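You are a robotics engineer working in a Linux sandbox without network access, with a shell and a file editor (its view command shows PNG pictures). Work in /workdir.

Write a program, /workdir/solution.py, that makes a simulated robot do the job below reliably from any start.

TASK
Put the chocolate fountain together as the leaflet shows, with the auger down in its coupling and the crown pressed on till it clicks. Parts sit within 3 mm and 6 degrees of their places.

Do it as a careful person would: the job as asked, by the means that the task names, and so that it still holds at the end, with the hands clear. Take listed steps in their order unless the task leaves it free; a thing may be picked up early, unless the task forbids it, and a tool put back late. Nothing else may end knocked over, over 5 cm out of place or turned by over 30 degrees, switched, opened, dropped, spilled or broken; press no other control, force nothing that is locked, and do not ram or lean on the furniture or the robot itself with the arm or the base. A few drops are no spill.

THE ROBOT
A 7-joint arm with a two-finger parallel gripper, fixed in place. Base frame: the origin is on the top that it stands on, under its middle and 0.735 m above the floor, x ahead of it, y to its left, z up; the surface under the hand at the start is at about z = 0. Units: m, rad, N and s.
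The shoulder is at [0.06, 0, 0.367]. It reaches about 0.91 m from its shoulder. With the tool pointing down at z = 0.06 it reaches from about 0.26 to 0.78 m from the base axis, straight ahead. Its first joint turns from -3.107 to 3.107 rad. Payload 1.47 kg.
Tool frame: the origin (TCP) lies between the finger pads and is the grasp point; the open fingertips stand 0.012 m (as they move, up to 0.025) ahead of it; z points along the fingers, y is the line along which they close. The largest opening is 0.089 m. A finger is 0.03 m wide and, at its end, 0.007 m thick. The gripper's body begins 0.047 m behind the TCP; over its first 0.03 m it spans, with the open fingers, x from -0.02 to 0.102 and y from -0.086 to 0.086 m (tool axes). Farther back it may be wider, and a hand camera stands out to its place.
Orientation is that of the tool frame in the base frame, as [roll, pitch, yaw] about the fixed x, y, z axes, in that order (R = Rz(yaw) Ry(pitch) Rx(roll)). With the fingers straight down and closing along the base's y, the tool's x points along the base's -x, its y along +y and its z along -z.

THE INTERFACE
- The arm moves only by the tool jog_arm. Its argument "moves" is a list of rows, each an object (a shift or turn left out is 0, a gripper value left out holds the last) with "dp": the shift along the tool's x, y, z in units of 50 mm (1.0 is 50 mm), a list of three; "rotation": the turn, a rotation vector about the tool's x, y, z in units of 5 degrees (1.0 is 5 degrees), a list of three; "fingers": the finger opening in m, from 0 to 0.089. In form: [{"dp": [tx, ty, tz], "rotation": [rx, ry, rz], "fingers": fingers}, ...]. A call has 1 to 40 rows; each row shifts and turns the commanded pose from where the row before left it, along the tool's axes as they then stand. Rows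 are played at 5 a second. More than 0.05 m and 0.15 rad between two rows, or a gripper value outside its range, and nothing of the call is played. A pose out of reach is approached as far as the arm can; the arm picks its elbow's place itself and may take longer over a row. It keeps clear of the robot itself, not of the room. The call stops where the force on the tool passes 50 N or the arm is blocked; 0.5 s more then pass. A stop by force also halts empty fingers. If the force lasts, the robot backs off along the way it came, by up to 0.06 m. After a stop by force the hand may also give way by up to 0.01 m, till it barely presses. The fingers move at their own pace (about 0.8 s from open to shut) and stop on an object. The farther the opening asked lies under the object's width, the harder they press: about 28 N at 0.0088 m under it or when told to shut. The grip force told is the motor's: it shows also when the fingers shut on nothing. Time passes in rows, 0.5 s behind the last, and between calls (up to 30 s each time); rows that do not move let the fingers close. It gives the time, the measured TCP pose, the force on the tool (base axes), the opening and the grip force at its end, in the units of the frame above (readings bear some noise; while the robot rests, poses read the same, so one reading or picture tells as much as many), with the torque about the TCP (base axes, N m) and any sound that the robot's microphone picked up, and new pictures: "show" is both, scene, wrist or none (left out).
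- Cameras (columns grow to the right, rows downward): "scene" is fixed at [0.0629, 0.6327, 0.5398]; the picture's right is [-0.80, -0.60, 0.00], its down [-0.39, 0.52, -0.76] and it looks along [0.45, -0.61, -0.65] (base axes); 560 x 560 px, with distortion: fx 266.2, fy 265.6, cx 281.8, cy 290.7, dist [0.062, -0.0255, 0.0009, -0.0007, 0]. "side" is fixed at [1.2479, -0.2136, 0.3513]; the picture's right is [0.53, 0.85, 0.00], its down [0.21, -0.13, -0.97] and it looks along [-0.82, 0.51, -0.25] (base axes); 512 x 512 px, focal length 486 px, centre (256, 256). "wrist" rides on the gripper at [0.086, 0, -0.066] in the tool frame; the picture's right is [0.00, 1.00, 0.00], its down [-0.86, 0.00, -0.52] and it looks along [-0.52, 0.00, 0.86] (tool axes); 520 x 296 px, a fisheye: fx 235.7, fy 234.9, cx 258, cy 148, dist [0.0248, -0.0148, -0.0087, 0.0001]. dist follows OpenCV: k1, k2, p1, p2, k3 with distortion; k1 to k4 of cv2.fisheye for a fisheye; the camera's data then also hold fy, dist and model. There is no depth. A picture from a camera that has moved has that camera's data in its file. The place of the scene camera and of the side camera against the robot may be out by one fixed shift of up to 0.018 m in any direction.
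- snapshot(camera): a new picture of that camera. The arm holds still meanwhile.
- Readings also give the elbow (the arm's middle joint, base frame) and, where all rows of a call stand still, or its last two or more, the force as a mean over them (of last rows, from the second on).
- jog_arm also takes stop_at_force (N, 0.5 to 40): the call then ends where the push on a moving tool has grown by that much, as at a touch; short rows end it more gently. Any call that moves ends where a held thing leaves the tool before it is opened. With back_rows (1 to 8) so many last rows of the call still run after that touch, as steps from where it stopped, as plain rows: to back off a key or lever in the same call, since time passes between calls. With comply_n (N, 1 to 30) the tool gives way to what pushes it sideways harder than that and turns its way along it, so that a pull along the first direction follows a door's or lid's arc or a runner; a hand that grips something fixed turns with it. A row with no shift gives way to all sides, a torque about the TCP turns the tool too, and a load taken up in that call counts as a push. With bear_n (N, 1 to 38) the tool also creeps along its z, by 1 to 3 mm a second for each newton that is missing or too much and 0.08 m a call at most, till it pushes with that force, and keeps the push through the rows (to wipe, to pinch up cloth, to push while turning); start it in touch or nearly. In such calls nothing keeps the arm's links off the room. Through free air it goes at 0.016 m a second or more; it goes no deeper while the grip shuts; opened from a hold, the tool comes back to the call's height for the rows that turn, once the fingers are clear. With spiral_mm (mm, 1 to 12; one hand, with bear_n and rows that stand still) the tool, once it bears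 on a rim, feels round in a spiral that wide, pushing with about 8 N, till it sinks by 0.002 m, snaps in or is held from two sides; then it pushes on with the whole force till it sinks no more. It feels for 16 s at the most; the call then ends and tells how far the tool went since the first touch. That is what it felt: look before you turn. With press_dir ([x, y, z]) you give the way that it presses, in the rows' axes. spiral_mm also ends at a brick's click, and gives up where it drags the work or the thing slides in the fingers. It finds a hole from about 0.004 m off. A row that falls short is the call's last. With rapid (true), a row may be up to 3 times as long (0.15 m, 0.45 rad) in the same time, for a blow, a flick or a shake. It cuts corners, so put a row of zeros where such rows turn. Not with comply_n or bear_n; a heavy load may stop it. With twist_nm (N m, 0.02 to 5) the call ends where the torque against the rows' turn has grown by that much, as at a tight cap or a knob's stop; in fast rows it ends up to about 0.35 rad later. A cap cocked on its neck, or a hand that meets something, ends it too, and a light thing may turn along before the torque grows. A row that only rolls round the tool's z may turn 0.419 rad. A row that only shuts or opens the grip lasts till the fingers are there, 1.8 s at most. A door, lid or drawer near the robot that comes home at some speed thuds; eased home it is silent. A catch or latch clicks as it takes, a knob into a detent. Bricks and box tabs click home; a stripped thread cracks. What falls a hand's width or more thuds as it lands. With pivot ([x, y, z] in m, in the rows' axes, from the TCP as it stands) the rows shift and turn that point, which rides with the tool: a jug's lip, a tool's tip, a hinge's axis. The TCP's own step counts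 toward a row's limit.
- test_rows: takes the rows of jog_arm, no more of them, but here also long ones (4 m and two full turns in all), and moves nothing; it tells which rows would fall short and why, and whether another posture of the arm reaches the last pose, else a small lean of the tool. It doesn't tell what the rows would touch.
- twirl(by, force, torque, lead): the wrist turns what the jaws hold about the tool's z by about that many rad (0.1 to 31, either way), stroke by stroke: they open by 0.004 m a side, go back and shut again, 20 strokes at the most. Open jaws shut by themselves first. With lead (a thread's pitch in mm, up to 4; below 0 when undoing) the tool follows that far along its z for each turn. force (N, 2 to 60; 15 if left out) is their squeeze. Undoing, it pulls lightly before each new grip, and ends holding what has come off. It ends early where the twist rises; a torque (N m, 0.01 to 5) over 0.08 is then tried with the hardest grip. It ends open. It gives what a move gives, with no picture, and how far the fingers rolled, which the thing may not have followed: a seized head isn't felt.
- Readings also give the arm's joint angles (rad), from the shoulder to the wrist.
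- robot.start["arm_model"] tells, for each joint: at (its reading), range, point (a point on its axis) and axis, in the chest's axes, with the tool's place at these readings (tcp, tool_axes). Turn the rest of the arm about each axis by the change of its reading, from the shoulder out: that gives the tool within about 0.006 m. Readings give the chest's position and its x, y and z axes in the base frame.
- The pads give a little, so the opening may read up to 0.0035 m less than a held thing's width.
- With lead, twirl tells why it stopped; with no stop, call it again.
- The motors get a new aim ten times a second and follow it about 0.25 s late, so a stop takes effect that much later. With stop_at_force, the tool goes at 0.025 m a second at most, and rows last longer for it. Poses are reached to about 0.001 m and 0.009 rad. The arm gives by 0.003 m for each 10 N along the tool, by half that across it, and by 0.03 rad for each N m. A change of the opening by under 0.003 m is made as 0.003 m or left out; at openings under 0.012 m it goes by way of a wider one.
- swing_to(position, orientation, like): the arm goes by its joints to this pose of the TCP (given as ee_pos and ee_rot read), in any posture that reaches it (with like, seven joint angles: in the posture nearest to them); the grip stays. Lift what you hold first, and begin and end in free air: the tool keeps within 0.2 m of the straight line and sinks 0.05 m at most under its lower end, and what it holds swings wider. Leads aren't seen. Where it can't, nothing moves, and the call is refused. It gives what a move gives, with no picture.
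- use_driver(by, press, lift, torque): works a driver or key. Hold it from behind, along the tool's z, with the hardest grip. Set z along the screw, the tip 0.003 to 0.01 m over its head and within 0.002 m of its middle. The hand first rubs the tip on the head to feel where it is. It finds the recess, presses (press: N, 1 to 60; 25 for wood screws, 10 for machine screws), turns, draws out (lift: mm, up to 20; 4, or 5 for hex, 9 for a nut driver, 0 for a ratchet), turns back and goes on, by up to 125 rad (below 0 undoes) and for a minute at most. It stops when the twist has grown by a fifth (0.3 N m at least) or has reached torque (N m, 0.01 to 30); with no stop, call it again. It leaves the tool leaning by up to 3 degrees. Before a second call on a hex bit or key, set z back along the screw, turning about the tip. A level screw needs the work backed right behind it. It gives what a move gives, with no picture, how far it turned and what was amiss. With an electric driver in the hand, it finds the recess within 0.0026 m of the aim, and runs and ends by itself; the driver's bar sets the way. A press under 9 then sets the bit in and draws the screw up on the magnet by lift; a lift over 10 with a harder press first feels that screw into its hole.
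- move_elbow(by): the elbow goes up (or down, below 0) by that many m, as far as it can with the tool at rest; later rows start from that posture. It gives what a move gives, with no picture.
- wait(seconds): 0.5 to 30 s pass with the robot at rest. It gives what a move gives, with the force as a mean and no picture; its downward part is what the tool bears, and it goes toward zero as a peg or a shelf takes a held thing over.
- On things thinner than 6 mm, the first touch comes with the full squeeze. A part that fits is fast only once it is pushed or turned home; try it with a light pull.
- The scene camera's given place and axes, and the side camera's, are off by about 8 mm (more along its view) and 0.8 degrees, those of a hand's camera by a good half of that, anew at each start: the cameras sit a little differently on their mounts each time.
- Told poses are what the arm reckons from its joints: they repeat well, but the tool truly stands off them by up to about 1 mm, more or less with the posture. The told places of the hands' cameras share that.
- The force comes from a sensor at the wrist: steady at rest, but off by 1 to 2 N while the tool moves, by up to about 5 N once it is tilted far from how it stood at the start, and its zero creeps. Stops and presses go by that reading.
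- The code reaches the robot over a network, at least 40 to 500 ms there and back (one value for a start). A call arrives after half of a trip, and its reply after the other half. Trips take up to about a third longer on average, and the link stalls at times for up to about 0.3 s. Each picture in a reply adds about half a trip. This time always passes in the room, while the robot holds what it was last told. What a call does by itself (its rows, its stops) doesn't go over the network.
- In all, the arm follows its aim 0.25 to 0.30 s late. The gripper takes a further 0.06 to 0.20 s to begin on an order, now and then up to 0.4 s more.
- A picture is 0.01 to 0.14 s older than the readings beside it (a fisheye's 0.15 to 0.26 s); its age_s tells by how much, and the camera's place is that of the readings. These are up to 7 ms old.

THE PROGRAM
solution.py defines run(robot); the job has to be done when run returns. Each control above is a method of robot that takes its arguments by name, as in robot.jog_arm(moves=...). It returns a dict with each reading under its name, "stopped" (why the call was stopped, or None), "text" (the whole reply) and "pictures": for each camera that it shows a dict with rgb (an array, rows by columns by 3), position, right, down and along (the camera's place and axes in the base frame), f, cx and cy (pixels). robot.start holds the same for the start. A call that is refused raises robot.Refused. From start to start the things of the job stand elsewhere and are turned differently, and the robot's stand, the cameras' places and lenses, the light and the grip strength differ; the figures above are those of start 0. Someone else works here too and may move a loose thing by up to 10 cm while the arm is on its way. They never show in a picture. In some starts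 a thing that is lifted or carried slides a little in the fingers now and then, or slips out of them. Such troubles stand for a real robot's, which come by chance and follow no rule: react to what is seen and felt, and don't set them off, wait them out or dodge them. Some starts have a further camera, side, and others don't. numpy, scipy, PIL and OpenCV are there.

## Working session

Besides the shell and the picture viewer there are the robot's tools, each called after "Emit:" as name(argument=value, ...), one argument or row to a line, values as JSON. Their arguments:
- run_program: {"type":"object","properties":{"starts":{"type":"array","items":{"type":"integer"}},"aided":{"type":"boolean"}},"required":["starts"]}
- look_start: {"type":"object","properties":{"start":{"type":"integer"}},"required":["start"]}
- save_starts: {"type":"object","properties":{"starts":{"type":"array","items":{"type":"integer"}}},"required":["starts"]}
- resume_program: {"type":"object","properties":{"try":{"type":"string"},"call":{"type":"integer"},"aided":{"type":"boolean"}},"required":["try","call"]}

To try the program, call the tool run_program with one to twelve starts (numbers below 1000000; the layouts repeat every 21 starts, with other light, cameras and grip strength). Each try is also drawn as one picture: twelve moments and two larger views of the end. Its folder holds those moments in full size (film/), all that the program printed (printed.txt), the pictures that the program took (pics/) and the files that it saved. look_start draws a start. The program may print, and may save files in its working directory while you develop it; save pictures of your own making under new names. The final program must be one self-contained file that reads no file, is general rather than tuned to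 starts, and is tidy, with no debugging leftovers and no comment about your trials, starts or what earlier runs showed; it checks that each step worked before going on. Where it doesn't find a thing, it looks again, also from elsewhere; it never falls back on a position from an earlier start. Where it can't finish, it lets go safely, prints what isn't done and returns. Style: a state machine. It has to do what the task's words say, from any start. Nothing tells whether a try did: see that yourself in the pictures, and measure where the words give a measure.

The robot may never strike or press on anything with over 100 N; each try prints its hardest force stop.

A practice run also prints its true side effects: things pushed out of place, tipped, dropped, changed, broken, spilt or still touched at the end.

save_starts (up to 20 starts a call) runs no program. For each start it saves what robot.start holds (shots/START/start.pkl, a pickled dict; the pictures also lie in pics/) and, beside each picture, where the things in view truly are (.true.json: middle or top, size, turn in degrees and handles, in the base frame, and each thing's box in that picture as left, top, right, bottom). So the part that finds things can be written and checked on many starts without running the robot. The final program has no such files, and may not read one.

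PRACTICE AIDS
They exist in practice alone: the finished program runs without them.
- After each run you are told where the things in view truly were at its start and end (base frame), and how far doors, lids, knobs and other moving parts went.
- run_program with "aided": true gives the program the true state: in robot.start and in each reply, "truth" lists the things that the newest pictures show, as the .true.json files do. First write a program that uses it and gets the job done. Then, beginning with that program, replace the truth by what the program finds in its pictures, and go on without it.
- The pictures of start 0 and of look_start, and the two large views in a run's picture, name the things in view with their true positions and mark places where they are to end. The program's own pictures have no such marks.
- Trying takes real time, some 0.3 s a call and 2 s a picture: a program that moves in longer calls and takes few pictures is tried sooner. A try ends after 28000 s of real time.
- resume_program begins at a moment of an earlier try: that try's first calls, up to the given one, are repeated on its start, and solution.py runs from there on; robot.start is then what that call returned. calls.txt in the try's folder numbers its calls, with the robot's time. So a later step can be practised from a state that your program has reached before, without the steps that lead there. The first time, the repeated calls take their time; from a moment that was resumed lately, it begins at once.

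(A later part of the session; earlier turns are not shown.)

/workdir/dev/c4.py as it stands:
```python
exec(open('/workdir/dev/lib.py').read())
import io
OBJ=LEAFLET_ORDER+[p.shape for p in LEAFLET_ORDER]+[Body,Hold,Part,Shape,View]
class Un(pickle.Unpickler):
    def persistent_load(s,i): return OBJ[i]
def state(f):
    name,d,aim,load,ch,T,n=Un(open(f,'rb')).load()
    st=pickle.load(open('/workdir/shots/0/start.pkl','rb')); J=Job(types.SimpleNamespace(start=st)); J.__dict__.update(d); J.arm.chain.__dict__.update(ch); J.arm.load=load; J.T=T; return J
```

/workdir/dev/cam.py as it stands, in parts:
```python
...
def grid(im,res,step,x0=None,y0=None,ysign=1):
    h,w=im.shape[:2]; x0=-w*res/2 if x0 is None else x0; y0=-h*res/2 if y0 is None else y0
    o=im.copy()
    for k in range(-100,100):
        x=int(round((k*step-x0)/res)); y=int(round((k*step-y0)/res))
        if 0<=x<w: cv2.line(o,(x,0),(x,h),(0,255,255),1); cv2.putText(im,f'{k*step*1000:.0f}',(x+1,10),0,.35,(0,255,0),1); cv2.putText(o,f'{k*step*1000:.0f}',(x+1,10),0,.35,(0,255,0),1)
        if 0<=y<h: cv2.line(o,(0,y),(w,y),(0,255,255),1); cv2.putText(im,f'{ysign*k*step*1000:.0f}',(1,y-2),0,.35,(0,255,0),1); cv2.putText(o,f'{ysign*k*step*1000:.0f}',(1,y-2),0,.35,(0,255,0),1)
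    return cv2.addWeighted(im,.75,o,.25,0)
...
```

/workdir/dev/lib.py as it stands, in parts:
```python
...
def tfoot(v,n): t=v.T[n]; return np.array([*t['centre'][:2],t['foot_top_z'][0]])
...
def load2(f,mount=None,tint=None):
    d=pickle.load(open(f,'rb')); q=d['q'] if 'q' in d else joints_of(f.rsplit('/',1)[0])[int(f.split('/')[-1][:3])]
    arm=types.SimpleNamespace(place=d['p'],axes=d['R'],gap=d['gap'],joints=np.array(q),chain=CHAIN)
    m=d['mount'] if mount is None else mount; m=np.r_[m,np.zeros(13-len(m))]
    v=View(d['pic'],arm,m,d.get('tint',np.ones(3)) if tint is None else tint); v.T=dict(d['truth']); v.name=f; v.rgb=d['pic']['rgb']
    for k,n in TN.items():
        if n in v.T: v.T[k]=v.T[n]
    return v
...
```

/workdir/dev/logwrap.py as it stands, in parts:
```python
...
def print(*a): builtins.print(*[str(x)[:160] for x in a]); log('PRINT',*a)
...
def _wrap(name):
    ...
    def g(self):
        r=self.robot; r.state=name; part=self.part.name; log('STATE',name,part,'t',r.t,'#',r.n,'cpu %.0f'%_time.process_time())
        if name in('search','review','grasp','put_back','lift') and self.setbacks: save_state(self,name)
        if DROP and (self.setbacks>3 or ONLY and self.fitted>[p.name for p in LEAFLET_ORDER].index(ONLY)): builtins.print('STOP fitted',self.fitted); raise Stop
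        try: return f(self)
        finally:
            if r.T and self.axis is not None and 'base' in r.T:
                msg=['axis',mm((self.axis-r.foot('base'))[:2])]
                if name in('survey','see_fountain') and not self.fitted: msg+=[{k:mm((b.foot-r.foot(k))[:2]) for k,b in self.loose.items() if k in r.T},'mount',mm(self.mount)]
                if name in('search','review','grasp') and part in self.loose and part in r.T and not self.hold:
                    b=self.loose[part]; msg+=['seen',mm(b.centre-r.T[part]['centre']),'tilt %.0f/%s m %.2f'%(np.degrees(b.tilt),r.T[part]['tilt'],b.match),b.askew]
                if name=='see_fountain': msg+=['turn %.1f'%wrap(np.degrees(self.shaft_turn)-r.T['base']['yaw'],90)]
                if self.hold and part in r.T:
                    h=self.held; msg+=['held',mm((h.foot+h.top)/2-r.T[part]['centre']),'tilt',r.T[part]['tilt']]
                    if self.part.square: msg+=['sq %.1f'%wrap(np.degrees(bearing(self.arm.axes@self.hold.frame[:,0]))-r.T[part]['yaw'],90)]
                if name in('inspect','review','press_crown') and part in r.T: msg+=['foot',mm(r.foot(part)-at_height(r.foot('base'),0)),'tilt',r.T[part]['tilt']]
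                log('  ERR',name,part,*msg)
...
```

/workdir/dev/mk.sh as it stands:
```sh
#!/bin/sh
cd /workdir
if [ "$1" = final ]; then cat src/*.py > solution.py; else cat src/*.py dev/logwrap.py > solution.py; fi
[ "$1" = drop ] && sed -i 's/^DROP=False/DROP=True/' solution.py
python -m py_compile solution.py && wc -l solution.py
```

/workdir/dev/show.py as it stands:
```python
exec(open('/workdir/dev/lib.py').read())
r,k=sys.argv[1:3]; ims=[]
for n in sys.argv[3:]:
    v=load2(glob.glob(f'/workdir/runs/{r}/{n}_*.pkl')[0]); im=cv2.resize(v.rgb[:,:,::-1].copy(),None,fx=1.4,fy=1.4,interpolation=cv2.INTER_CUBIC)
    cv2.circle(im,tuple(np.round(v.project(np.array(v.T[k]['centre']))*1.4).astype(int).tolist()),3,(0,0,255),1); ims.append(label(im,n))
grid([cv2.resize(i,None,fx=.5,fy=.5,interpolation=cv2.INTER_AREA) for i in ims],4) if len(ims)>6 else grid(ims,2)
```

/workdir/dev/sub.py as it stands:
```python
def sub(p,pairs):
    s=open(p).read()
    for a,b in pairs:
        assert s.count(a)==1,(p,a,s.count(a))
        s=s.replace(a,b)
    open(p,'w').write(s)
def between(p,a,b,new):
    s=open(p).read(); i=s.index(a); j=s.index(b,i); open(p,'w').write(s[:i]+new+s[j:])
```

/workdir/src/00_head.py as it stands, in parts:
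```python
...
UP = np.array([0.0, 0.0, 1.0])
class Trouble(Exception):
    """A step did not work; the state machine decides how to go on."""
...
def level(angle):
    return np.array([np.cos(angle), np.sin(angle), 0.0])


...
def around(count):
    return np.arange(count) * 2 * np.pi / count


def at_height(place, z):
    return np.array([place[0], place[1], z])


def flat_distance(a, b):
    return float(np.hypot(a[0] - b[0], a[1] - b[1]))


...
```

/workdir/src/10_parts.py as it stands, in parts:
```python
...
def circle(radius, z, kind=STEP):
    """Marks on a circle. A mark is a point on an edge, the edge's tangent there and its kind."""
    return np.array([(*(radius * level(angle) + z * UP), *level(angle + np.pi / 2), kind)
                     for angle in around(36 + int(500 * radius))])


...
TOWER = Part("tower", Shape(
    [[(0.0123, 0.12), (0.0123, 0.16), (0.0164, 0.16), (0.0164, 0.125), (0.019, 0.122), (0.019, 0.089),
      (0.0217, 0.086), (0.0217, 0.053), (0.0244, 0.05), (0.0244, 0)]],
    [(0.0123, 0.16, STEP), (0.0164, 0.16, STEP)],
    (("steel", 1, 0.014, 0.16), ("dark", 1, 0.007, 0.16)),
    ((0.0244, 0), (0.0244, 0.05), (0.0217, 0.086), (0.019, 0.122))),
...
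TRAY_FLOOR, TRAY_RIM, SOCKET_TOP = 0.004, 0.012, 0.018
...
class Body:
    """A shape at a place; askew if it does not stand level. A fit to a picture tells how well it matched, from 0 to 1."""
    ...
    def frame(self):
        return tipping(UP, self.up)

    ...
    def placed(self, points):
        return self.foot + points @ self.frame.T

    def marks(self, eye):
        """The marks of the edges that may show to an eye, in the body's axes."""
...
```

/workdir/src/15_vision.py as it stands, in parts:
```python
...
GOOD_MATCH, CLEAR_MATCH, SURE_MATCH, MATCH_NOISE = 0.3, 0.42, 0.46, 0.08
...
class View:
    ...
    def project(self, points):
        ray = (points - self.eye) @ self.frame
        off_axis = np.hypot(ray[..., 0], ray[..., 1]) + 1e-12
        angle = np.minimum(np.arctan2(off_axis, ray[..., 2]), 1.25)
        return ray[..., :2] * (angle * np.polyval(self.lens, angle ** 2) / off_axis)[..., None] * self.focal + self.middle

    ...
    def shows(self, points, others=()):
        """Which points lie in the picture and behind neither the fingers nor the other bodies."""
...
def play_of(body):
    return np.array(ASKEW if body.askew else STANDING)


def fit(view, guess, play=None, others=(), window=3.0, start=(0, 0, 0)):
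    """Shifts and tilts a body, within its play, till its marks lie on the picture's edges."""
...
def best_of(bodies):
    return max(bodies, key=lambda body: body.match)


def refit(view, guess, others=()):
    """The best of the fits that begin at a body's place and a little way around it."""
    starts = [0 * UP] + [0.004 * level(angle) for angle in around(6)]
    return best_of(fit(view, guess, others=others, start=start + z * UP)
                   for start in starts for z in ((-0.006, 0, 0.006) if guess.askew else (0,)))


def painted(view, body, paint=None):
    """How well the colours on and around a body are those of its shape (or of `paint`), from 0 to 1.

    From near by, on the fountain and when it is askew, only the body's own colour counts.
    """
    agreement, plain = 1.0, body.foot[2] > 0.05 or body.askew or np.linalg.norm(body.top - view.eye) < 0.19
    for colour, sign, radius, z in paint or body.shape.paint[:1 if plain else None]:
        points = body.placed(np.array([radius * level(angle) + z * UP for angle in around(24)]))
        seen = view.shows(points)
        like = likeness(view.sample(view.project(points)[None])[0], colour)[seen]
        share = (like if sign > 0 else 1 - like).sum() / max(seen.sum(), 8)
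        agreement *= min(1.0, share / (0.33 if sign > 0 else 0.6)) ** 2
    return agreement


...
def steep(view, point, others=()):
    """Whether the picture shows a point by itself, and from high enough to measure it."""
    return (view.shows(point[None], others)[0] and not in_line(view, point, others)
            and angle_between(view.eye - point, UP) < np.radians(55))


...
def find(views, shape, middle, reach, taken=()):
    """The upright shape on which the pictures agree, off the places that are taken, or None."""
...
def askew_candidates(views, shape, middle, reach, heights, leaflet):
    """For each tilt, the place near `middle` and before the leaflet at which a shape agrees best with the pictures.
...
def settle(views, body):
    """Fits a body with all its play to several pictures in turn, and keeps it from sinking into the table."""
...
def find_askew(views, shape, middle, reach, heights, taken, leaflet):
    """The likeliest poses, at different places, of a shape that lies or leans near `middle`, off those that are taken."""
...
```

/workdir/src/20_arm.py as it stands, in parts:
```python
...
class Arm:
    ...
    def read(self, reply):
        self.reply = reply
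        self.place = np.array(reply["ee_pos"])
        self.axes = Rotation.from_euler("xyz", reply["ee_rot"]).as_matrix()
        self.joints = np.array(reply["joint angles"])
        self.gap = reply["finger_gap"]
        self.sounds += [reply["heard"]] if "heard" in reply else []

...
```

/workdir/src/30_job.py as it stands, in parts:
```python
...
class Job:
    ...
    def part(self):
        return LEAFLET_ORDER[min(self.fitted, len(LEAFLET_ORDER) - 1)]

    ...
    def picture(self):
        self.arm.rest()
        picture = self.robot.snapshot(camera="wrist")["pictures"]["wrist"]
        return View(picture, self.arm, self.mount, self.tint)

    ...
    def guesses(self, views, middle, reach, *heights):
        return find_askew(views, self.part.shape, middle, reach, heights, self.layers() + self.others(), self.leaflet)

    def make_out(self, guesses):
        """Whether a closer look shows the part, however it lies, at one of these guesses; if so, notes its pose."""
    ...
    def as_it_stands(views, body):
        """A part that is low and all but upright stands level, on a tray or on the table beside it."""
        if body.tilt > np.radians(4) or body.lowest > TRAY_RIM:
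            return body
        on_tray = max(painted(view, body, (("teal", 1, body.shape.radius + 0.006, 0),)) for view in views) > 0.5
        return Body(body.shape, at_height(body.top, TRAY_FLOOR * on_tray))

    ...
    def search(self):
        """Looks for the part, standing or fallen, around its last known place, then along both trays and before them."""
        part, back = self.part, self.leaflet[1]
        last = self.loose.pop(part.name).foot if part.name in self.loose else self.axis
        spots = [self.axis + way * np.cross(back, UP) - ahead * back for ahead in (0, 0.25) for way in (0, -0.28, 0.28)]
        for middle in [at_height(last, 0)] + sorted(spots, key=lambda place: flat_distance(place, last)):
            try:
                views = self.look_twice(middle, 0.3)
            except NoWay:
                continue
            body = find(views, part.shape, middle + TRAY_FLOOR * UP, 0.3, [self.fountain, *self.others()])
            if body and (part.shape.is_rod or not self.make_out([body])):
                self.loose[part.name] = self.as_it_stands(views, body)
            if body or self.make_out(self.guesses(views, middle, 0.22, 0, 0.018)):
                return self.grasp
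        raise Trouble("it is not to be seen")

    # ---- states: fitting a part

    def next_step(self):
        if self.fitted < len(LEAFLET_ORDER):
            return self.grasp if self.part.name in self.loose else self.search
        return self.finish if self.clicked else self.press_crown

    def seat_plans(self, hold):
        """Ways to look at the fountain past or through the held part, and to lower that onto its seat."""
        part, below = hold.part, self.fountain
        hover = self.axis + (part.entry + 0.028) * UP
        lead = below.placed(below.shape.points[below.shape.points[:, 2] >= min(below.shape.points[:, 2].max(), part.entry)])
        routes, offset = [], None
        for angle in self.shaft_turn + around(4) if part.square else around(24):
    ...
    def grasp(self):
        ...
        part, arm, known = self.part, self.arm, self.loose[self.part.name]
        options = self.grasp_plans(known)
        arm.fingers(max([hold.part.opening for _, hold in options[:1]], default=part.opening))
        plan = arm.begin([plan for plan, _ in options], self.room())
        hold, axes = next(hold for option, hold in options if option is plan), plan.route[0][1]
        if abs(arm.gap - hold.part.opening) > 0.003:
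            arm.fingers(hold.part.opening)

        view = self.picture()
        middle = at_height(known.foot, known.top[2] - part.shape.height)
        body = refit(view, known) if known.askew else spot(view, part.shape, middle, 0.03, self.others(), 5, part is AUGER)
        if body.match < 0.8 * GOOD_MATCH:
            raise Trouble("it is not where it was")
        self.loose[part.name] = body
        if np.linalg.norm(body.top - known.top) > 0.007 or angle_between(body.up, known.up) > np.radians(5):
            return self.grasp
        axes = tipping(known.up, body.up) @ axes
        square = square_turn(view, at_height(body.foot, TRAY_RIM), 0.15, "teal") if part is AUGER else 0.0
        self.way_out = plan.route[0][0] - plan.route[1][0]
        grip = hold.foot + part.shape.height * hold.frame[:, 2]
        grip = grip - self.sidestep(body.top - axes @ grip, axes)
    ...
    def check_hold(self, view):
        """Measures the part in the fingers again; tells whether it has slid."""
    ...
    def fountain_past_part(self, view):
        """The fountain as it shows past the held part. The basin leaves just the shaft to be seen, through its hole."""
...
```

```bash
cd /workdir; export OMP_NUM_THREADS=1; python - <<'E'
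exec(open('/workdir/dev/sub.py').read())
sub('/workdir/src/30_job.py',[('''        view = self.picture()
        self.check_hold(view)
        seen = self.fountain_past_part(view)
''','''        view = self.picture()
        if self.check_hold(view):
            return self.carry
        seen = self.fountain_past_part(view)
'''),
('''            if body or self.make_out(self.guesses(views, middle, 0.22, 0, 0.018)):
                return self.grasp
        raise Trouble("it is not to be seen")
''','''            if body or self.make_out(self.guesses(views, middle, 0.22, 0, 0.018)):
                self.check_neighbours(views, middle)
                return self.grasp
        raise Trouble("it is not to be seen")

    def check_neighbours(self, views, middle):
        """Looks for the other parts that no longer show at their places, as a falling part may knock them away."""
        for name in [name for name in self.loose if name != self.part.name]:
            body = self.loose[name]
            fits = [(view, refit(view, body)) for view in views if steep(view, body.top, [self.fountain])]
            if fits and max(seen.match * painted(view, seen) for view, seen in fits) < GOOD_MATCH:
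                del self.loose[name]
                taken = [self.fountain, *self.loose.values()]
                standing = find(views, body.shape, middle + TRAY_FLOOR * UP, 0.3, taken)
                found = [standing] if standing else find_askew(views, body.shape, middle, 0.3, (0, 0.018), taken, self.leaflet)
                self.loose.update({name: found[0]} if found else {})
'''),
('''            return self.grasp if self.part.name in self.loose else self.search
''','''            body = self.loose.get(self.part.name)
            return self.grasp if body and not body.askew else self.search
'''),
('''body.lowest > TRAY_RIM:''','''body.lowest > (TRAY_FLOOR + TRAY_RIM) / 2:'''),
])
E
ls runs/034_start129/*.st | head -3; cat dev/res.sh; dev/res.sh runs/034_start129/state_47_search.st; sed -n 45,50p runs/034_start129/calls.txt | cut -c1-120
```

```text
runs/034_start129/state_102_grasp.st
runs/034_start129/state_104_search.st
runs/034_start129/state_121_grasp.st
#!/bin/sh
cd /workdir; dev/mk.sh; python - "$1" <<'X'
import sys,base64
s=open('solution.py').read().replace('RESUME=None','RESUME='+repr(base64.b64encode(open(sys.argv[1],'rb').read())));open('solution.py','w').write(s)
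X
1892 solution.py
45 120.3 s swing_to
46 122.1 s jog_arm
47 123.4 s jog_arm
48 125.1 s jog_arm
49 127.6 s swing_to
50 129.0 s wait
```

Emit:
resume_program(
  try="034_start129",
  call=47,
  aided=true,
)

```text
start 129: the program ran to its end; ended at 5350 s after 1760 calls; force stops 0; side effects: none; picture: runs/035_start129/film.png
truly, at the start (base frame, m): chocolate fountain base middle [0.438, -0.071, 0.05], turned -45.0 degrees; fountain basin middle [0.244, 0.19, 0.023], turned -45.0 degrees; drive coupling middle [0.245, 0.013, 0.017], turned 14.0 degrees; auger middle [0.334, 0.065, 0.071], turned -45.0 degrees; fountain tower middle [0.39, 0.122, 0.084], turned -45.0 degrees; lump sieve middle [0.605, -0.295, 0.017], turned -45.0 degrees; large tier middle [0.631, -0.154, 0.019], turned -45.0 degrees; medium tier middle [0.744, -0.253, 0.019], turned -45.0 degrees; small tier middle [0.525, -0.225, 0.019], turned -45.0 degrees; fountain crown middle [0.675, -0.368, 0.019], turned -45.0 degrees; basin tray middle [0.267, 0.139, 0.008], turned -45.0 degrees; chocolate fountain leaflet middle [0.647, 0.105, 0.133], turned -46.0 degrees
truly, at the end (base frame, m): chocolate fountain base middle [0.438, -0.071, 0.05], turned -45.0 degrees; fountain basin middle [0.439, -0.071, 0.094], turned 35.0 degrees; drive coupling middle [0.439, -0.071, 0.1], turned -45.0 degrees; auger middle [0.439, -0.071, 0.168], turned -44.0 degrees; fountain tower middle [0.233, 0.294, 0.03], turned 156.0 degrees; lump sieve middle [0.605, -0.295, 0.017], turned -45.0 degrees; large tier middle [0.631, -0.154, 0.019], turned -45.0 degrees; medium tier middle [0.744, -0.253, 0.019], turned -45.0 degrees; small tier middle [0.525, -0.225, 0.019], turned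 -45.0 degrees; fountain crown middle [0.675, -0.368, 0.019], turned -45.0 degrees; tier tray middle [0.648, -0.243, 0.006], turned -45.0 degrees; chocolate fountain leaflet middle [0.65, 0.107, 0.133], turned -47.0 degrees
truly, parts that move: kitchen tap spout turns from 0 (shut) to 60 (open) degrees: 0 at the start, 0 to 0 on the way, 0 at the end; kitchen tap lever turns from 0 (shut) to 40 (open) degrees: -0 at the start, -0 to -0 on the way, -0 at the end
search, tower: it is not to be seen
search, tower: it is not to be seen
search, tower: it is not to be seen
search, tower: it is not to be seen
search, tower: it is not to be seen
search, tower: it is not to be seen
search, tower: it is not to be seen
search, tower: it is not to be seen
search, tower: it is not to be seen
Not done: the tower is not fitted, the lump sieve is not fitted, the large tier is not fitted, the medium tier is not fitted, the small tier is not fitted, the crown is n
```

```bash
cd /workdir; export OMP_NUM_THREADS=1; grep -E "^STATE|ERR|EVENT|PRINT" runs/035_start129/log.txt | cut -c1-170 | head -40; ls runs/035_start129 | grep search_tower | sort -n | head -12 | tr '\n' ' '; python dev/show.py 035_start129 tower $(ls runs/035_start129 | grep search_tower | sort -n | head -6 | cut -d_ -f1)
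```

```text
STATE search basin t 0 # 47 cpu 1
  ERR search basin axis [0.4, -0.3] seen [-0.3, -0.5, -0.0] tilt 0/0 m 0.89 True
STATE grasp basin t 185.3 # 64 cpu 68
  ERR grasp basin axis [0.4, -0.3] held [0.4, 0.0, 0.2] tilt 0
STATE lift basin t 239.5 # 78 cpu 71
  ERR lift basin axis [0.4, -0.3] held [-0.6, -0.1, -0.0] tilt 0
STATE carry basin t 242.9 # 81 cpu 71
  ERR carry basin axis [0.4, -0.3] held [-0.4, 0.3, -0.2] tilt 1
STATE seat basin t 256.9 # 88 cpu 71
  ERR seat basin axis [0.4, -0.3]
STATE inspect basin t 268.3 # 95 cpu 72
  ERR inspect basin axis [0.6, -0.0] foot [1.0, 0.0, 75.0] tilt 0
STATE grasp drive coupling t 269.6 # 97 cpu 72
  ERR grasp drive coupling axis [0.6, -0.0] held [-0.3, 0.3, 0.0] tilt 0 sq 1.2
STATE lift drive coupling t 291.9 # 112 cpu 74
  ERR lift drive coupling axis [0.6, -0.0] held [-0.5, 0.5, 0.0] tilt 0 sq 1.2
STATE carry drive coupling t 295.4 # 115 cpu 74
  ERR carry drive coupling axis [0.7, 0.2] held [-0.6, 0.5, -0.1] tilt 0 sq 0.9
STATE seat drive coupling t 304.9 # 122 cpu 74
  ERR seat drive coupling axis [0.7, 0.2]
STATE inspect drive coupling t 313.2 # 127 cpu 74
  ERR inspect drive coupling axis [0.8, 0.1] foot [1.0, 0.0, 87.0] tilt 0
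STATE grasp auger t 314.6 # 129 cpu 74
  ERR grasp auger axis [0.8, 0.1] held [-0.3, 0.0, -0.5] tilt 0 sq -1.4
STATE lift auger t 332.1 # 142 cpu 75
  ERR lift auger axis [0.8, 0.1] held [-0.4, 0.0, -1.0] tilt 0 sq -1.4
STATE carry auger t 335.5 # 145 cpu 76
  ERR carry auger axis [0.7, 0.6] held [-0.7, -0.3, -0.9] tilt 0 sq -0.8
STATE seat auger t 345.1 # 151 cpu 76
  ERR seat auger axis [0.7, 0.6]
STATE inspect auger t 353.1 # 155 cpu 76
  ERR inspect auger axis [0.7, 0.4] foot [1.0, 0.0, 101.0] tilt 0
STATE search tower t 354.4 # 157 cpu 76
  ERR search tower axis [0.7, 0.4]
PRINT search, tower: it is not to be seen
STATE back_off tower t 870.5 # 324 cpu 258
  ERR back_off tower axis [0.7, 0.4]
STATE review tower t 876.2 # 325 cpu 258
  ERR review tower axis [0.5, -0.9] foot [-205.0, 365.0, -2.0] tilt 88
STATE search tower t 955.8 # 355 cpu 287
162_search_tower.pkl 166_search_tower.pkl 169_search_tower.pkl 174_search_tower.pkl 178_search_tower.pkl 182_search_tower.pkl 186_search_tower.pkl 190_search_tower.pkl 194_search_tower.pkl 197_search_tower.pkl 200_search_tower.pkl 205_search_tower.pkl 
```

View /tmp/a.png

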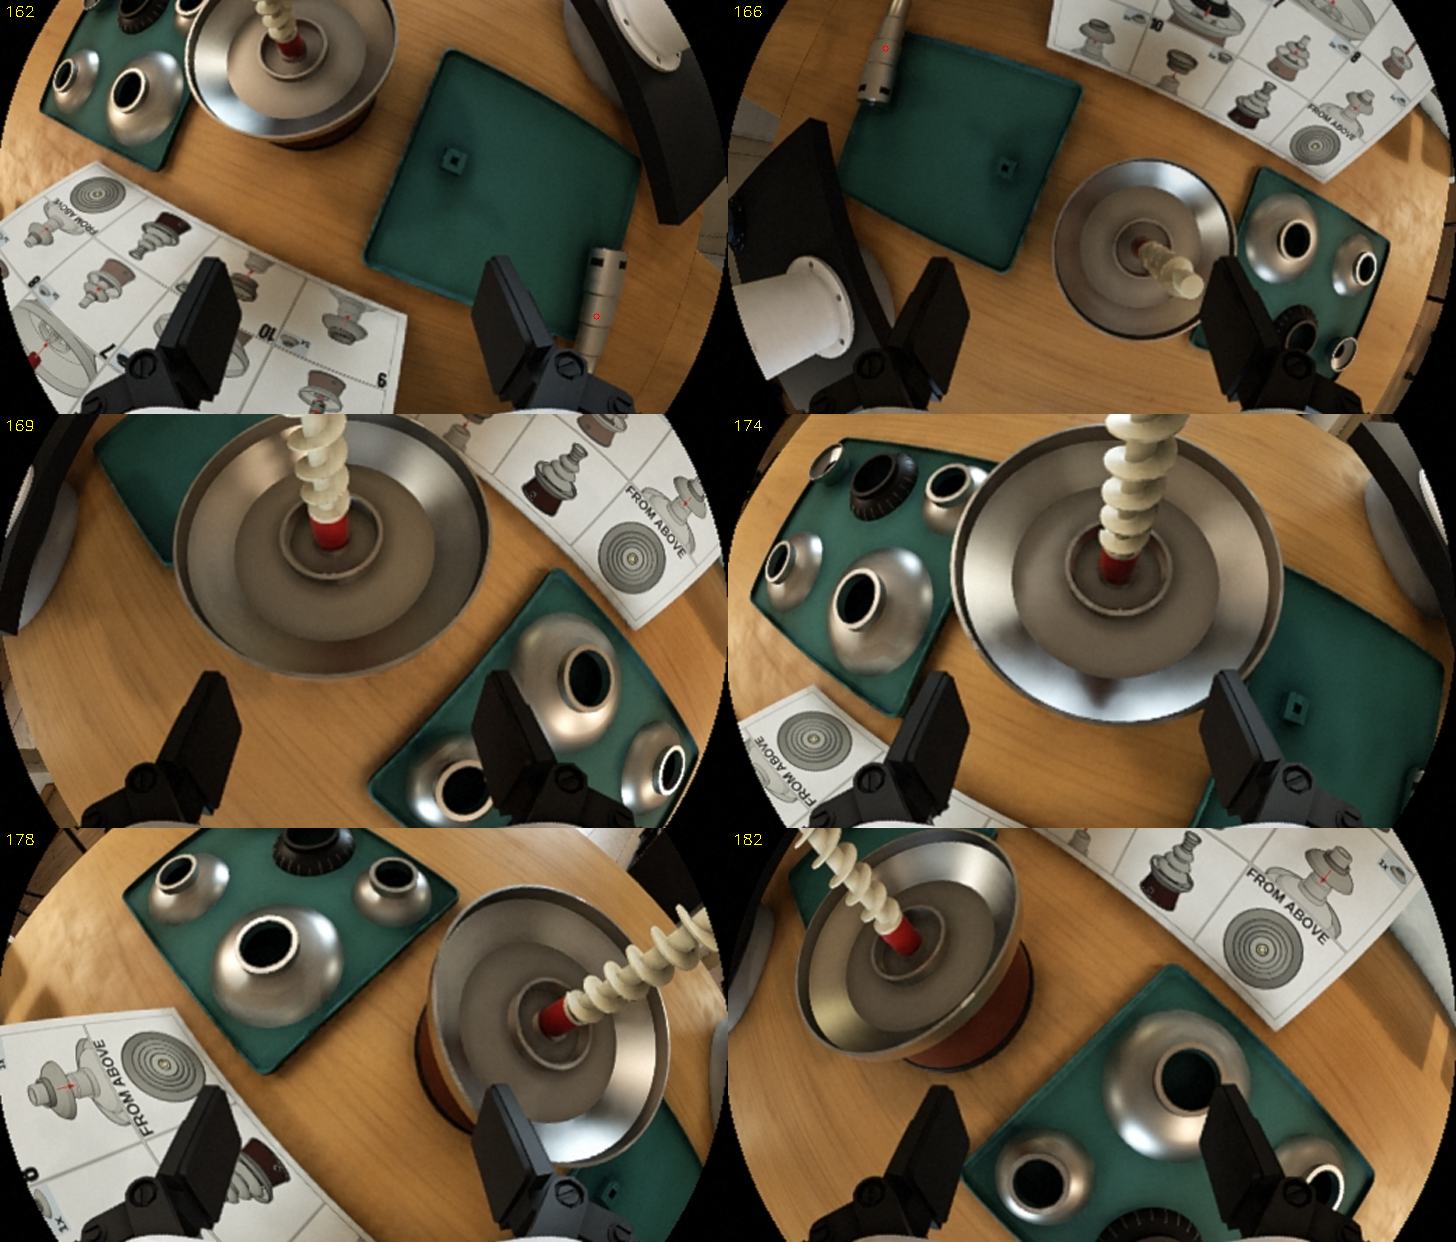

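```bash
cd /workdir; export OMP_NUM_THREADS=1; cat > dev/n2.py <<'E'
exec(open('/workdir/dev/c4.py').read())
d='runs/035_start129'
J=state(d+'/state_325_review.st')
fs=sorted([f for f in glob.glob(d+'/*search_tower.pkl') if int(f.split('/')[-1].split('_')[0])<325])
for f in fs:
    v=load2(f); c=np.array(v.T['tower']['centre']); ax=v.frame[:,2]; tgt=v.eye+ax*(0.03-v.eye[2])/ax[2]
    print(f[-20:-17],v.eye,tgt,'d %.2f'%flat_distance(tgt,c),v.shows(c[None]))
print(J.leaflet,v.T['tower'])
E
python dev/n2.py
```

```text
162 [0.44 0.07 0.33] [0.44 0.07 0.03] d 0.30 [ True]
166 [ 0.41 -0.01  0.39] [ 0.41 -0.02  0.03] d 0.36 [ True]
169 [ 0.45 -0.16  0.25] [ 0.46 -0.11  0.03] d 0.46 [False]
174 [ 0.48 -0.01  0.25] [ 0.46 -0.06  0.03] d 0.42 [False]
178 [ 0.56 -0.02  0.26] [ 0.55 -0.08  0.03] d 0.49 [False]
182 [ 0.56 -0.18  0.26] [ 0.56 -0.12  0.03] d 0.53 [False]
186 [0.41 0.14 0.25] [0.46 0.11 0.03] d 0.29 [False]
190 [0.54 0.05 0.25] [0.5  0.09 0.03] d 0.34 [False]
194 [ 0.46 -0.11  0.33] [ 0.46 -0.11  0.03] d 0.46 [False]
197 [ 0.42 -0.03  0.39] [ 0.42 -0.03  0.03] d 0.37 [False]
200 [0.48 0.   0.25] [ 0.46 -0.05  0.03] d 0.41 [False]
205 [ 0.45 -0.15  0.25] [ 0.45 -0.1   0.03] d 0.45 [False]
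208 [ 0.51 -0.25  0.23] [ 0.53 -0.2   0.03] d 0.58 [False]
213 [ 0.55 -0.15  0.23] [ 0.56 -0.15  0.03] d 0.55 [False]
218 [0.22 0.16 0.33] [0.22 0.17 0.03] d 0.13 [ True]
221 [0.26 0.08 0.39] [0.26 0.08 0.03] d 0.21 [ True]
224 [0.35 0.19 0.26] [0.33 0.24 0.03] d 0.11 [ True]
228 [0.26 0.32 0.26] [0.3  0.27 0.03] d 0.07 [ True]
232 [0.38 0.13 0.24] [0.4  0.08 0.03] d 0.27 [False]
236 [0.43 0.02 0.34] [0.43 0.02 0.03] d 0.33 [False]
240 [ 0.25 -0.28  0.33] [ 0.25 -0.29  0.03] d 0.58 [False]
243 [ 0.28 -0.2   0.39] [ 0.28 -0.2   0.03] d 0.50 [False]
246 [ 0.39 -0.24  0.24] [ 0.43 -0.2   0.03] d 0.54 [False]
250 [ 0.53 -0.18  0.24] [ 0.48 -0.18  0.03] d 0.53 [False]
255 [ 0.19 -0.05  0.33] [ 0.11 -0.05  0.03] d 0.36 [ True]
260 [ 0.21 -0.05  0.39] [ 0.12 -0.04  0.03] d 0.36 [ True]
264 [-0.05 -0.23  0.26] [-0.11 -0.2   0.03] d 0.60 [False]
268 [-0.2  -0.17  0.26] [-0.15 -0.19  0.03] d 0.62 [False]
272 [ 0.11 -0.21  0.23] [ 0.11 -0.1   0.03] d 0.41 [False]
278 [0.21 0.04 0.23] [ 0.13 -0.04  0.03] d 0.35 [False]
283 [ 0.62 -0.3   0.33] [ 0.62 -0.31  0.03] d 0.72 [False]
286 [ 0.65 -0.22  0.39] [ 0.65 -0.22  0.03] d 0.66 [False]
289 [ 0.71 -0.24  0.27] [ 0.71 -0.3   0.03] d 0.76 [False]
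294 [ 0.65 -0.38  0.27] [ 0.7  -0.33  0.03] d 0.78 [False]
297 [ 0.57 -0.38  0.26] [ 0.61 -0.34  0.03] d 0.74 [False]
303 [ 0.65 -0.25  0.25] [ 0.63 -0.3   0.03] d 0.72 [False]
307 [ 0.55 -0.27  0.23] [ 0.57 -0.22  0.03] d 0.61 [False]
311 [ 0.59 -0.17  0.24] [ 0.59 -0.16  0.03] d 0.58 [False]
314 [ 0.49 -0.42  0.33] [ 0.49 -0.41  0.03] d 0.75 [False]
317 [ 0.43 -0.48  0.39] [ 0.43 -0.48  0.03] d 0.80 [False]
320 [ 0.53 -0.39  0.23] [ 0.55 -0.34  0.03] d 0.71 [False]
324 [ 0.59 -0.24  0.23] [ 0.57 -0.29  0.03] d 0.67 [False]
(array([0.56, 0.04, 0.  ]), array([0.71, 0.71, 0.  ])) {'name': 'fountain tower', 'centre': [0.233, 0.294, 0.03], 'size': [0.049, 0.049, 0.16], 'yaw': 156.0, 'tilt': 88, 'foot_top_z': [-0.002, 0.062]}
```

```bash
cd /workdir; export OMP_NUM_THREADS=1; cat > dev/n3.py <<'E'
exec(open('/workdir/dev/c4.py').read())
d='runs/035_start129'
J=state(d+'/state_325_review.st')
vs=[load2(f'{d}/{n}_search_tower.pkl') for n in (218,221)]
c=np.array(vs[0].T['tower']['centre'])
mid=J.axis-0.28*np.cross(J.leaflet[1],UP); print(mid)
t=time.time(); G=sorted(askew_candidates(vs,TOWER.shape,mid,0.22,(0,0.018),J.leaflet),key=lambda b:-b.match); print(time.time()-t,len(G))
for i,g in enumerate(G):
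    if i<8 or flat_distance(g.centre,c)<0.05 and i<200:
        s=settle(vs,g); print(i,g.centre,g.up,'%.2f'%g.match,'->',s.centre,s.up,'%.2f'%s.match)
best=best_of(settle(vs,Body(TOWER.shape,c-0.08*level(a),level(a))) for a in around(48)); print('true',best.centre,best.up,best.match,[(fit(v,best,play_of(best)/8,window=1.5).match,painted(v,best)) for v in vs])
def dr(v,b):
    im=cv2.resize(v.rgb[:,:,::-1].copy(),None,fx=2,fy=2,interpolation=cv2.INTER_CUBIC)
    pts=b.placed(b.marks(v.eye)[:,:3]); s=v.shows(pts,[b])
    for p in v.project(pts[s]): cv2.circle(im,tuple(np.round((p+.5)*2-.5).astype(int).tolist()),0,(0,255,0),-1)
    return im
grid([dr(v,best) for v in vs],1)
E
python dev/n3.py
```

```text
[0.24 0.13 0.  ]
9.879485368728638 188
0 [0.4  0.06 0.06] [0.72 0.6  0.34] 0.29 -> [0.41 0.06 0.06] [0.63 0.63 0.45] 0.25
1 [0.4  0.06 0.05] [0.63 0.7  0.34] 0.29 -> [0.4  0.06 0.06] [0.57 0.75 0.34] 0.33
2 [0.4  0.06 0.05] [0.53 0.78 0.34] 0.28 -> [0.4  0.06 0.05] [0.55 0.78 0.31] 0.31
3 [0.42 0.05 0.05] [0.8  0.5  0.34] 0.27 -> [0.42 0.05 0.06] [0.71 0.57 0.41] 0.23
4 [ 0.22 -0.    0.05] [-0.94  0.07  0.34] 0.26 -> [ 0.22 -0.    0.05] [-0.94  0.    0.33] 0.03
5 [0.41 0.06 0.04] [0.6  0.78 0.15] 0.26 -> [0.42 0.06 0.05] [0.57 0.76 0.32] 0.26
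6 [0.41 0.06 0.04] [0.7  0.7  0.15] 0.25 -> [0.42 0.06 0.06] [0.61 0.67 0.42] 0.16
7 [0.23 0.29 0.04] [0.49 0.86 0.15] 0.25 -> [0.23 0.3  0.05] [0.51 0.83 0.23] 0.00
11 [0.23 0.29 0.03] [ 0.5   0.86 -0.05] 0.23 -> [0.23 0.3  0.05] [0.51 0.83 0.23] 0.00
33 [0.24 0.29 0.05] [-0.38 -0.91  0.15] 0.19 -> [0.24 0.29 0.07] [-0.44 -0.86 -0.24] 0.37
60 [0.24 0.3  0.04] [ 0.47  0.85 -0.25] 0.17 -> [0.24 0.32 0.02] [ 0.46  0.89 -0.01] 0.02
64 [0.24 0.29 0.05] [-0.47 -0.81  0.34] 0.16 -> [0.23 0.28 0.06] [-0.43 -0.8   0.42] 0.27
73 [0.23 0.3  0.04] [0.38 0.91 0.15] 0.16 -> [0.23 0.3  0.05] [0.41 0.87 0.28] 0.00
74 [0.24 0.3  0.04] [-0.49 -0.86  0.15] 0.16 -> [0.23 0.29 0.05] [-0.45 -0.83  0.34] 0.31
92 [0.24 0.31 0.02] [-0.61 -0.79 -0.05] 0.15 -> [0.24 0.31 0.02] [-0.59 -0.81 -0.03] 0.30
104 [0.24 0.29 0.03] [-0.38 -0.92 -0.05] 0.15 -> [0.24 0.29 0.05] [-0.4  -0.87 -0.3 ] 0.33
118 [0.27 0.32 0.02] [-0.86  0.5  -0.05] 0.14 -> [0.27 0.32 0.02] [-0.86  0.5  -0.07] 0.00
128 [0.23 0.29 0.03] [ 0.38  0.92 -0.05] 0.13 -> [0.23 0.31 0.05] [0.49 0.86 0.17] 0.00
141 [0.23 0.29 0.05] [-0.29 -0.93 -0.25] 0.12 -> [0.23 0.3  0.05] [-0.29 -0.93 -0.23] 0.31
150 [0.22 0.26 0.03] [ 0.26  0.96 -0.05] 0.12 -> [0.21 0.26 0.03] [0.41 0.91 0.06] 0.33
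177 [0.26 0.32 0.03] [-0.92  0.38 -0.05] 0.10 -> [0.26 0.32 0.04] [-0.91  0.42 -0.02] 0.00
true [0.24 0.3  0.04] [-0.53 -0.82 -0.23] 0.40816282390202996 [(0.29826327106627387, 1.0), (0.5180623767377861, 1.0)]
```

View /tmp/a.png

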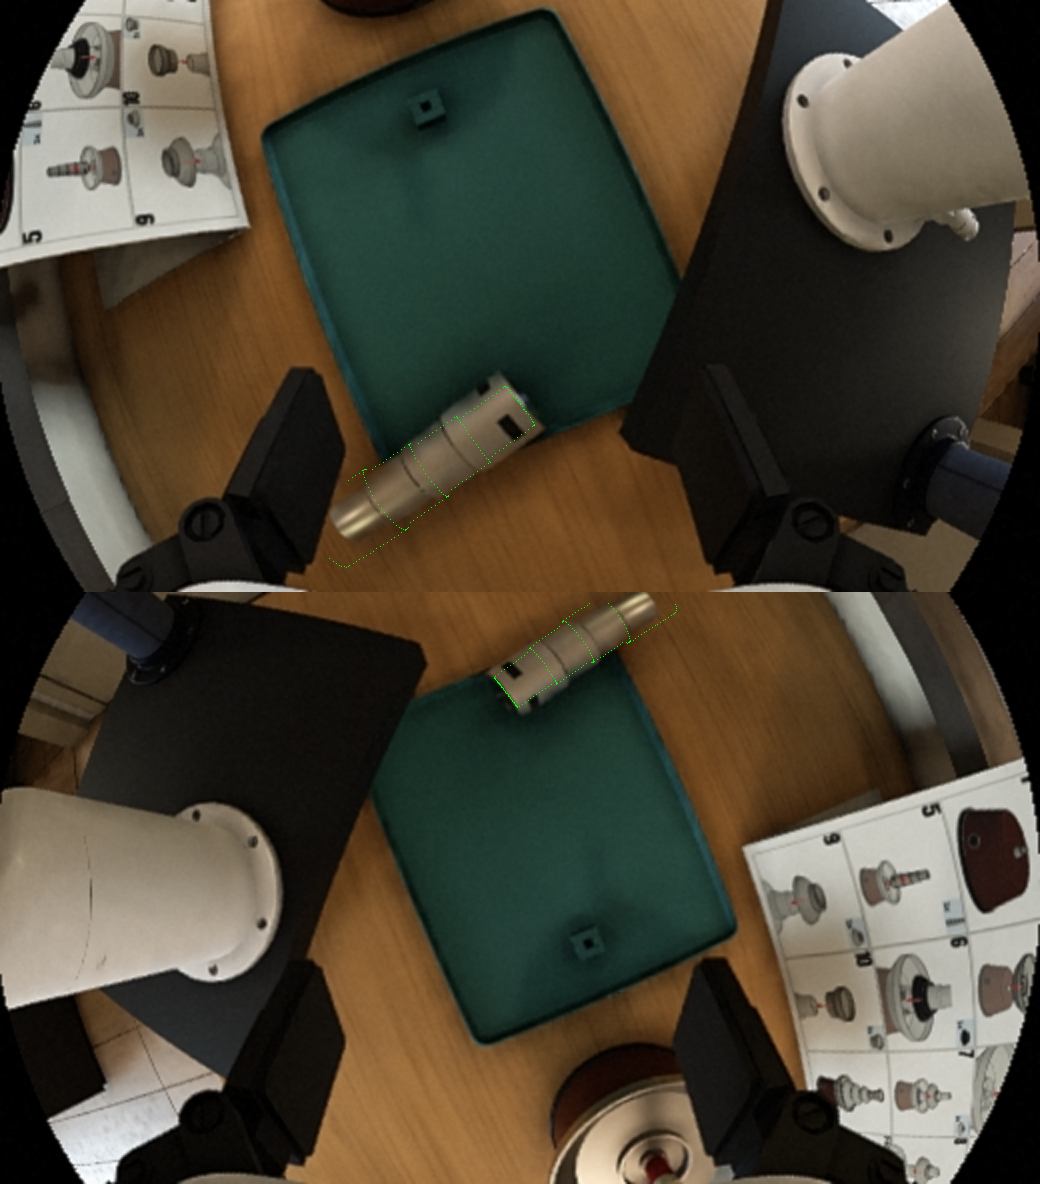

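```bash
cd /workdir; export OMP_NUM_THREADS=1; cat > dev/n4.py <<'E'
exec(open('/workdir/dev/c4.py').read())
out=[]
for d in sorted(glob.glob('runs/0[23]*'))[int(sys.argv[1])::2]:
    fs=sorted([f for f in glob.glob(d+'/*search_tower.pkl')],key=lambda f:int(f.split('/')[-1].split('_')[0]))[:44]
    vs=[load2(f) for f in fs]; n=0
    for a,b in zip(vs[::2],vs[1::2]):
        t=b.T['tower']; c=np.array(t['centre'])
        if t['tilt']<60 or c[2]>0.06 or n>=3: continue
        far=a.eye[2]>0.3
        tg=[v.eye+v.frame[:,2]*(0.03-v.eye[2])/v.frame[2,2] for v in (a,b)]; mid=at_height((tg[0]+tg[1])/2,0)
        if flat_distance(mid,c)>(0.22 if far else 0.05): continue
        n+=1
        base=at_height(tfoot(b,'base'),0); back=level(np.radians(b.T['leaflet']['yaw']+90)) if 'leaflet' in b.T else level(np.radians(b.T['base']['yaw']+90))
        lf=(base+0.175*back,back)
        F=find_askew([a,b],TOWER.shape,mid,0.22,(0,0.018),[],lf) if far else find_askew([a,b],TOWER.shape,c+0.01,0.03,(0,0.04),[],lf)
        print(a.name[5:-17],'far ' if far else 'near',t['tilt'],[('%.0f'%(1000*np.linalg.norm(g.centre-c)),'%.0f'%np.degrees(g.tilt),'%.2f'%g.match) for g in F],flush=True)
E
(python dev/n4.py 0 >/tmp/o1 & python dev/n4.py 1 > /tmp/o2; wait); cat /tmp/o1 /tmp/o2 | sort > /tmp/old
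python - <<'E'
exec(open('/workdir/dev/sub.py').read())
sub('/workdir/src/15_vision.py',[('''    From near by, on the fountain and when it is askew, only the body's own colour counts.
    """
''','''    From near by, on the fountain and when it is askew, only the body's own colour counts; a rod's is then taken midway.
    """
    if body.askew and body.shape.is_rod and not paint:
        paint = (("steel", 1, body.shape.radius / 2, body.shape.height / 2),)
''')])
sub('/workdir/src/30_job.py',[('''        spots = [self.axis + way * np.cross(back, UP) - ahead * back for ahead in (0, 0.25) for way in (0, -0.28, 0.28)]
''','''        span = (0.2, 0.3, 0.42)[self.setbacks % 3]
        spots = [self.axis + way * np.cross(back, UP) - ahead * back for ahead in (0, 0.25) for way in (0, -span, span)]
'''),('''        """Looks for the part, standing or fallen, around its last known place, then along both trays and before them."""
''','''        """Looks for the part, standing or fallen, around its last known place, then along both trays and before them.

        Each new search looks from other places.
        """
''')])
E
sed -i 's/span = (0.2, 0.3, 0.42)\[self.setbacks % 3\]/span = (0.32, 0.28, 0.42)[self.setbacks % 3]/' src/30_job.py
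(python dev/n4.py 0 >/tmp/o1 & python dev/n4.py 1 > /tmp/o2; wait); cat /tmp/o1 /tmp/o2 | sort > /tmp/new; paste -d'\n' /tmp/old /tmp/new | tr -d "'"
```

```text
020_start50/200 far  90 [(2, 89, 0.63), (101, 93, 0.37), (47, 104, 0.35)]
020_start50/200 far  90 [(2, 89, 0.63), (56, 102, 0.38), (101, 93, 0.37)]
020_start50/207 near 90 [(1, 90, 0.68)]
020_start50/207 near 90 [(1, 90, 0.68)]
020_start50/219 far  90 [(0, 87, 0.63), (43, 95, 0.47), (69, 64, 0.32)]
020_start50/219 far  90 [(0, 87, 0.63), (43, 95, 0.47), (188, 71, 0.36)]
020_start51/159 far  94 [(171, 66, 0.34), (170, 83, 0.33), (32, 75, 0.33)]
020_start51/159 far  94 [(171, 66, 0.34), (32, 75, 0.33), (135, 100, 0.32)]
020_start51/189 far  94 [(167, 105, 0.40), (174, 82, 0.40), (155, 71, 0.35)]
020_start51/189 far  94 [(155, 71, 0.35), (175, 73, 0.35), (187, 105, 0.32)]
020_start51/242 far  94 [(146, 76, 0.36), (161, 87, 0.31)]
020_start51/242 far  94 [(146, 76, 0.36)]
020_start53/172 far  95 [(371, 90, 0.38), (41, 95, 0.37), (207, 84, 0.31)]
020_start53/172 far  95 [(320, 78, 0.36)]
020_start53/178 near 95 [(0, 95, 0.68)]
020_start53/178 near 95 [(0, 95, 0.68)]
020_start53/187 far  95 [(73, 99, 0.38), (202, 85, 0.32)]
020_start53/187 far  95 [(73, 99, 0.38)]
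020_start55/245 far  94 [(2, 91, 0.59), (50, 95, 0.40), (97, 70, 0.32)]
020_start55/245 far  94 [(2, 91, 0.59), (50, 95, 0.40)]
020_start55/251 near 94 [(1, 93, 0.70)]
020_start55/251 near 94 [(1, 93, 0.70)]
020_start55/261 far  94 [(3, 92, 0.71), (54, 105, 0.35)]
020_start55/261 far  94 [(3, 92, 0.71), (54, 105, 0.35)]
021_start57/189 far  94 [(96, 94, 0.37), (51, 80, 0.36), (119, 85, 0.34)]
021_start57/189 far  94 [(3, 92, 0.57), (96, 94, 0.37), (119, 85, 0.34)]
021_start57/196 near 94 [(1, 93, 0.61)]
021_start57/196 near 94 [(1, 93, 0.61)]
021_start58/168 far  87 [(9, 94, 0.42), (236, 79, 0.37)]
021_start58/168 far  87 [(9, 94, 0.42), (236, 79, 0.37), (297, 109, 0.33)]
021_start58/174 near 87 [(2, 85, 0.62)]
021_start58/174 near 87 [(2, 85, 0.62)]
021_start58/185 far  87 [(40, 90, 0.48), (56, 113, 0.44), (10, 92, 0.42)]
021_start58/185 far  87 [(40, 90, 0.48), (56, 113, 0.44), (10, 92, 0.42)]
021_start59/160 far  97 [(2, 97, 0.69), (245, 63, 0.37)]
021_start59/160 far  97 [(2, 97, 0.69), (245, 63, 0.37)]
021_start59/166 near 97 [(1, 98, 0.73)]
021_start59/166 near 97 [(1, 98, 0.73)]
021_start60/174 far  94 [(250, 78, 0.42), (300, 97, 0.39), (185, 71, 0.37)]
021_start60/174 far  94 [(300, 97, 0.39), (185, 71, 0.37), (231, 62, 0.32)]
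021_start60/183 near 94 [(0, 94, 0.60)]
021_start60/183 near 94 [(0, 94, 0.60)]
021_start60/193 far  94 [(1, 93, 0.56), (181, 102, 0.47), (57, 101, 0.41)]
021_start60/193 far  94 [(1, 93, 0.56), (57, 101, 0.41), (157, 74, 0.36)]
021_start61/158 far  87 [(2, 87, 0.61), (331, 90, 0.42), (184, 69, 0.38)]
021_start61/158 far  87 [(2, 87, 0.64), (183, 68, 0.39), (380, 60, 0.38)]
021_start61/166 near 87 [(0, 94, 0.46)]
021_start61/166 near 87 [(2, 86, 0.67)]
035_start129/218 far  88 [(287, 71, 0.33), (94, 65, 0.31)]
035_start129/218 far  88 [(19, 77, 0.40)]
```

```bash
cd /workdir; python - <<'E'
exec(open('/workdir/dev/sub.py').read())
sub('/workdir/dev/logwrap.py',[("        try: return f(self)\n","        if name=='search' and open('log.txt').read().count('not to be seen')>=3: builtins.print('STOP three sweeps'); raise Stop\n        try: return f(self)\n"),
("if name in('search','review','grasp','put_back','lift') and self.setbacks:","if name=='search' or name in('review','grasp','put_back','lift') and self.setbacks:")])
E
ls runs/035_start129/*.st | sort -t_ -k3 -n | head -8; dev/res.sh runs/035_start129/state_355_search.st; grep -E "^(35[4-6]) " runs/035_start129/calls.txt
```

```text
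runs/035_start129/state_47_search.st
runs/035_start129/state_64_grasp.st
runs/035_start129/state_78_lift.st
runs/035_start129/state_325_review.st
runs/035_start129/state_355_search.st
runs/035_start129/state_535_review.st
runs/035_start129/state_567_search.st
runs/035_start129/state_713_review.st
1899 solution.py
354 955.8 s wait
355 956.1 s snapshot
356 963.0 s swing_to
```

Emit:
resume_program(
  try="035_start129",
  call=355,
  aided=true,
)

```text
start 129: the program ran to its end; ended at 1725 s after 381 calls; force stops 0; side effects: none; picture: runs/036_start129/film.png
truly, at the start (base frame, m): chocolate fountain base middle [0.438, -0.071, 0.05], turned -45.0 degrees; fountain basin middle [0.244, 0.19, 0.023], turned -45.0 degrees; drive coupling middle [0.245, 0.013, 0.017], turned 14.0 degrees; auger middle [0.334, 0.065, 0.071], turned -45.0 degrees; fountain tower middle [0.39, 0.122, 0.084], turned -45.0 degrees; lump sieve middle [0.605, -0.295, 0.017], turned -45.0 degrees; large tier middle [0.631, -0.154, 0.019], turned -45.0 degrees; medium tier middle [0.744, -0.253, 0.019], turned -45.0 degrees; small tier middle [0.525, -0.225, 0.019], turned -45.0 degrees; fountain crown middle [0.675, -0.368, 0.019], turned -45.0 degrees; basin tray middle [0.267, 0.139, 0.008], turned -45.0 degrees; chocolate fountain leaflet middle [0.647, 0.105, 0.133], turned -46.0 degrees
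truly, at the end (base frame, m): chocolate fountain base middle [0.438, -0.071, 0.05], turned -45.0 degrees; fountain basin middle [0.439, -0.071, 0.094], turned 38.0 degrees; drive coupling middle [0.439, -0.071, 0.1], turned -46.0 degrees; auger middle [0.439, -0.071, 0.168], turned -49.0 degrees; fountain tower middle [0.44, -0.071, 0.159], turned -169.0 degrees; lump sieve middle [0.439, -0.07, 0.092], turned 15.0 degrees; large tier middle [0.44, -0.07, 0.128], turned -54.0 degrees; medium tier middle [0.44, -0.071, 0.164], turned -40.0 degrees; small tier middle [0.44, -0.071, 0.2], turned -5.0 degrees; fountain crown middle [0.44, -0.071, 0.244], turned -27.0 degrees; chocolate fountain leaflet middle [0.65, 0.107, 0.133], turned -47.0 degrees; basin tray middle [0.267, 0.139, 0.008], turned -45.0 degrees; tier tray middle [0.648, -0.243, 0.006], turned -45.0 degrees
truly, parts that move: kitchen tap lever turns from 0 (shut) to 40 (open) degrees: -0 at the start, -0 to -0 on the way, -0 at the end; kitchen tap spout turns from 0 (shut) to 60 (open) degrees: 0 at the start, 0 to 0 on the way, 0 at the end
grasp, large tier: it has moved
lift, crown: it is not in the fingers
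The fountain is together and its crown has clicked.
```

```bash
cd /workdir; mkdir -p bak/src_037; cp src/*.py bak/src_037/; dev/mk.sh; df -h /workdir | tail -1
```

```text
1899 solution.py
/dev/vda        252G  7.1G   75G   9% /
```

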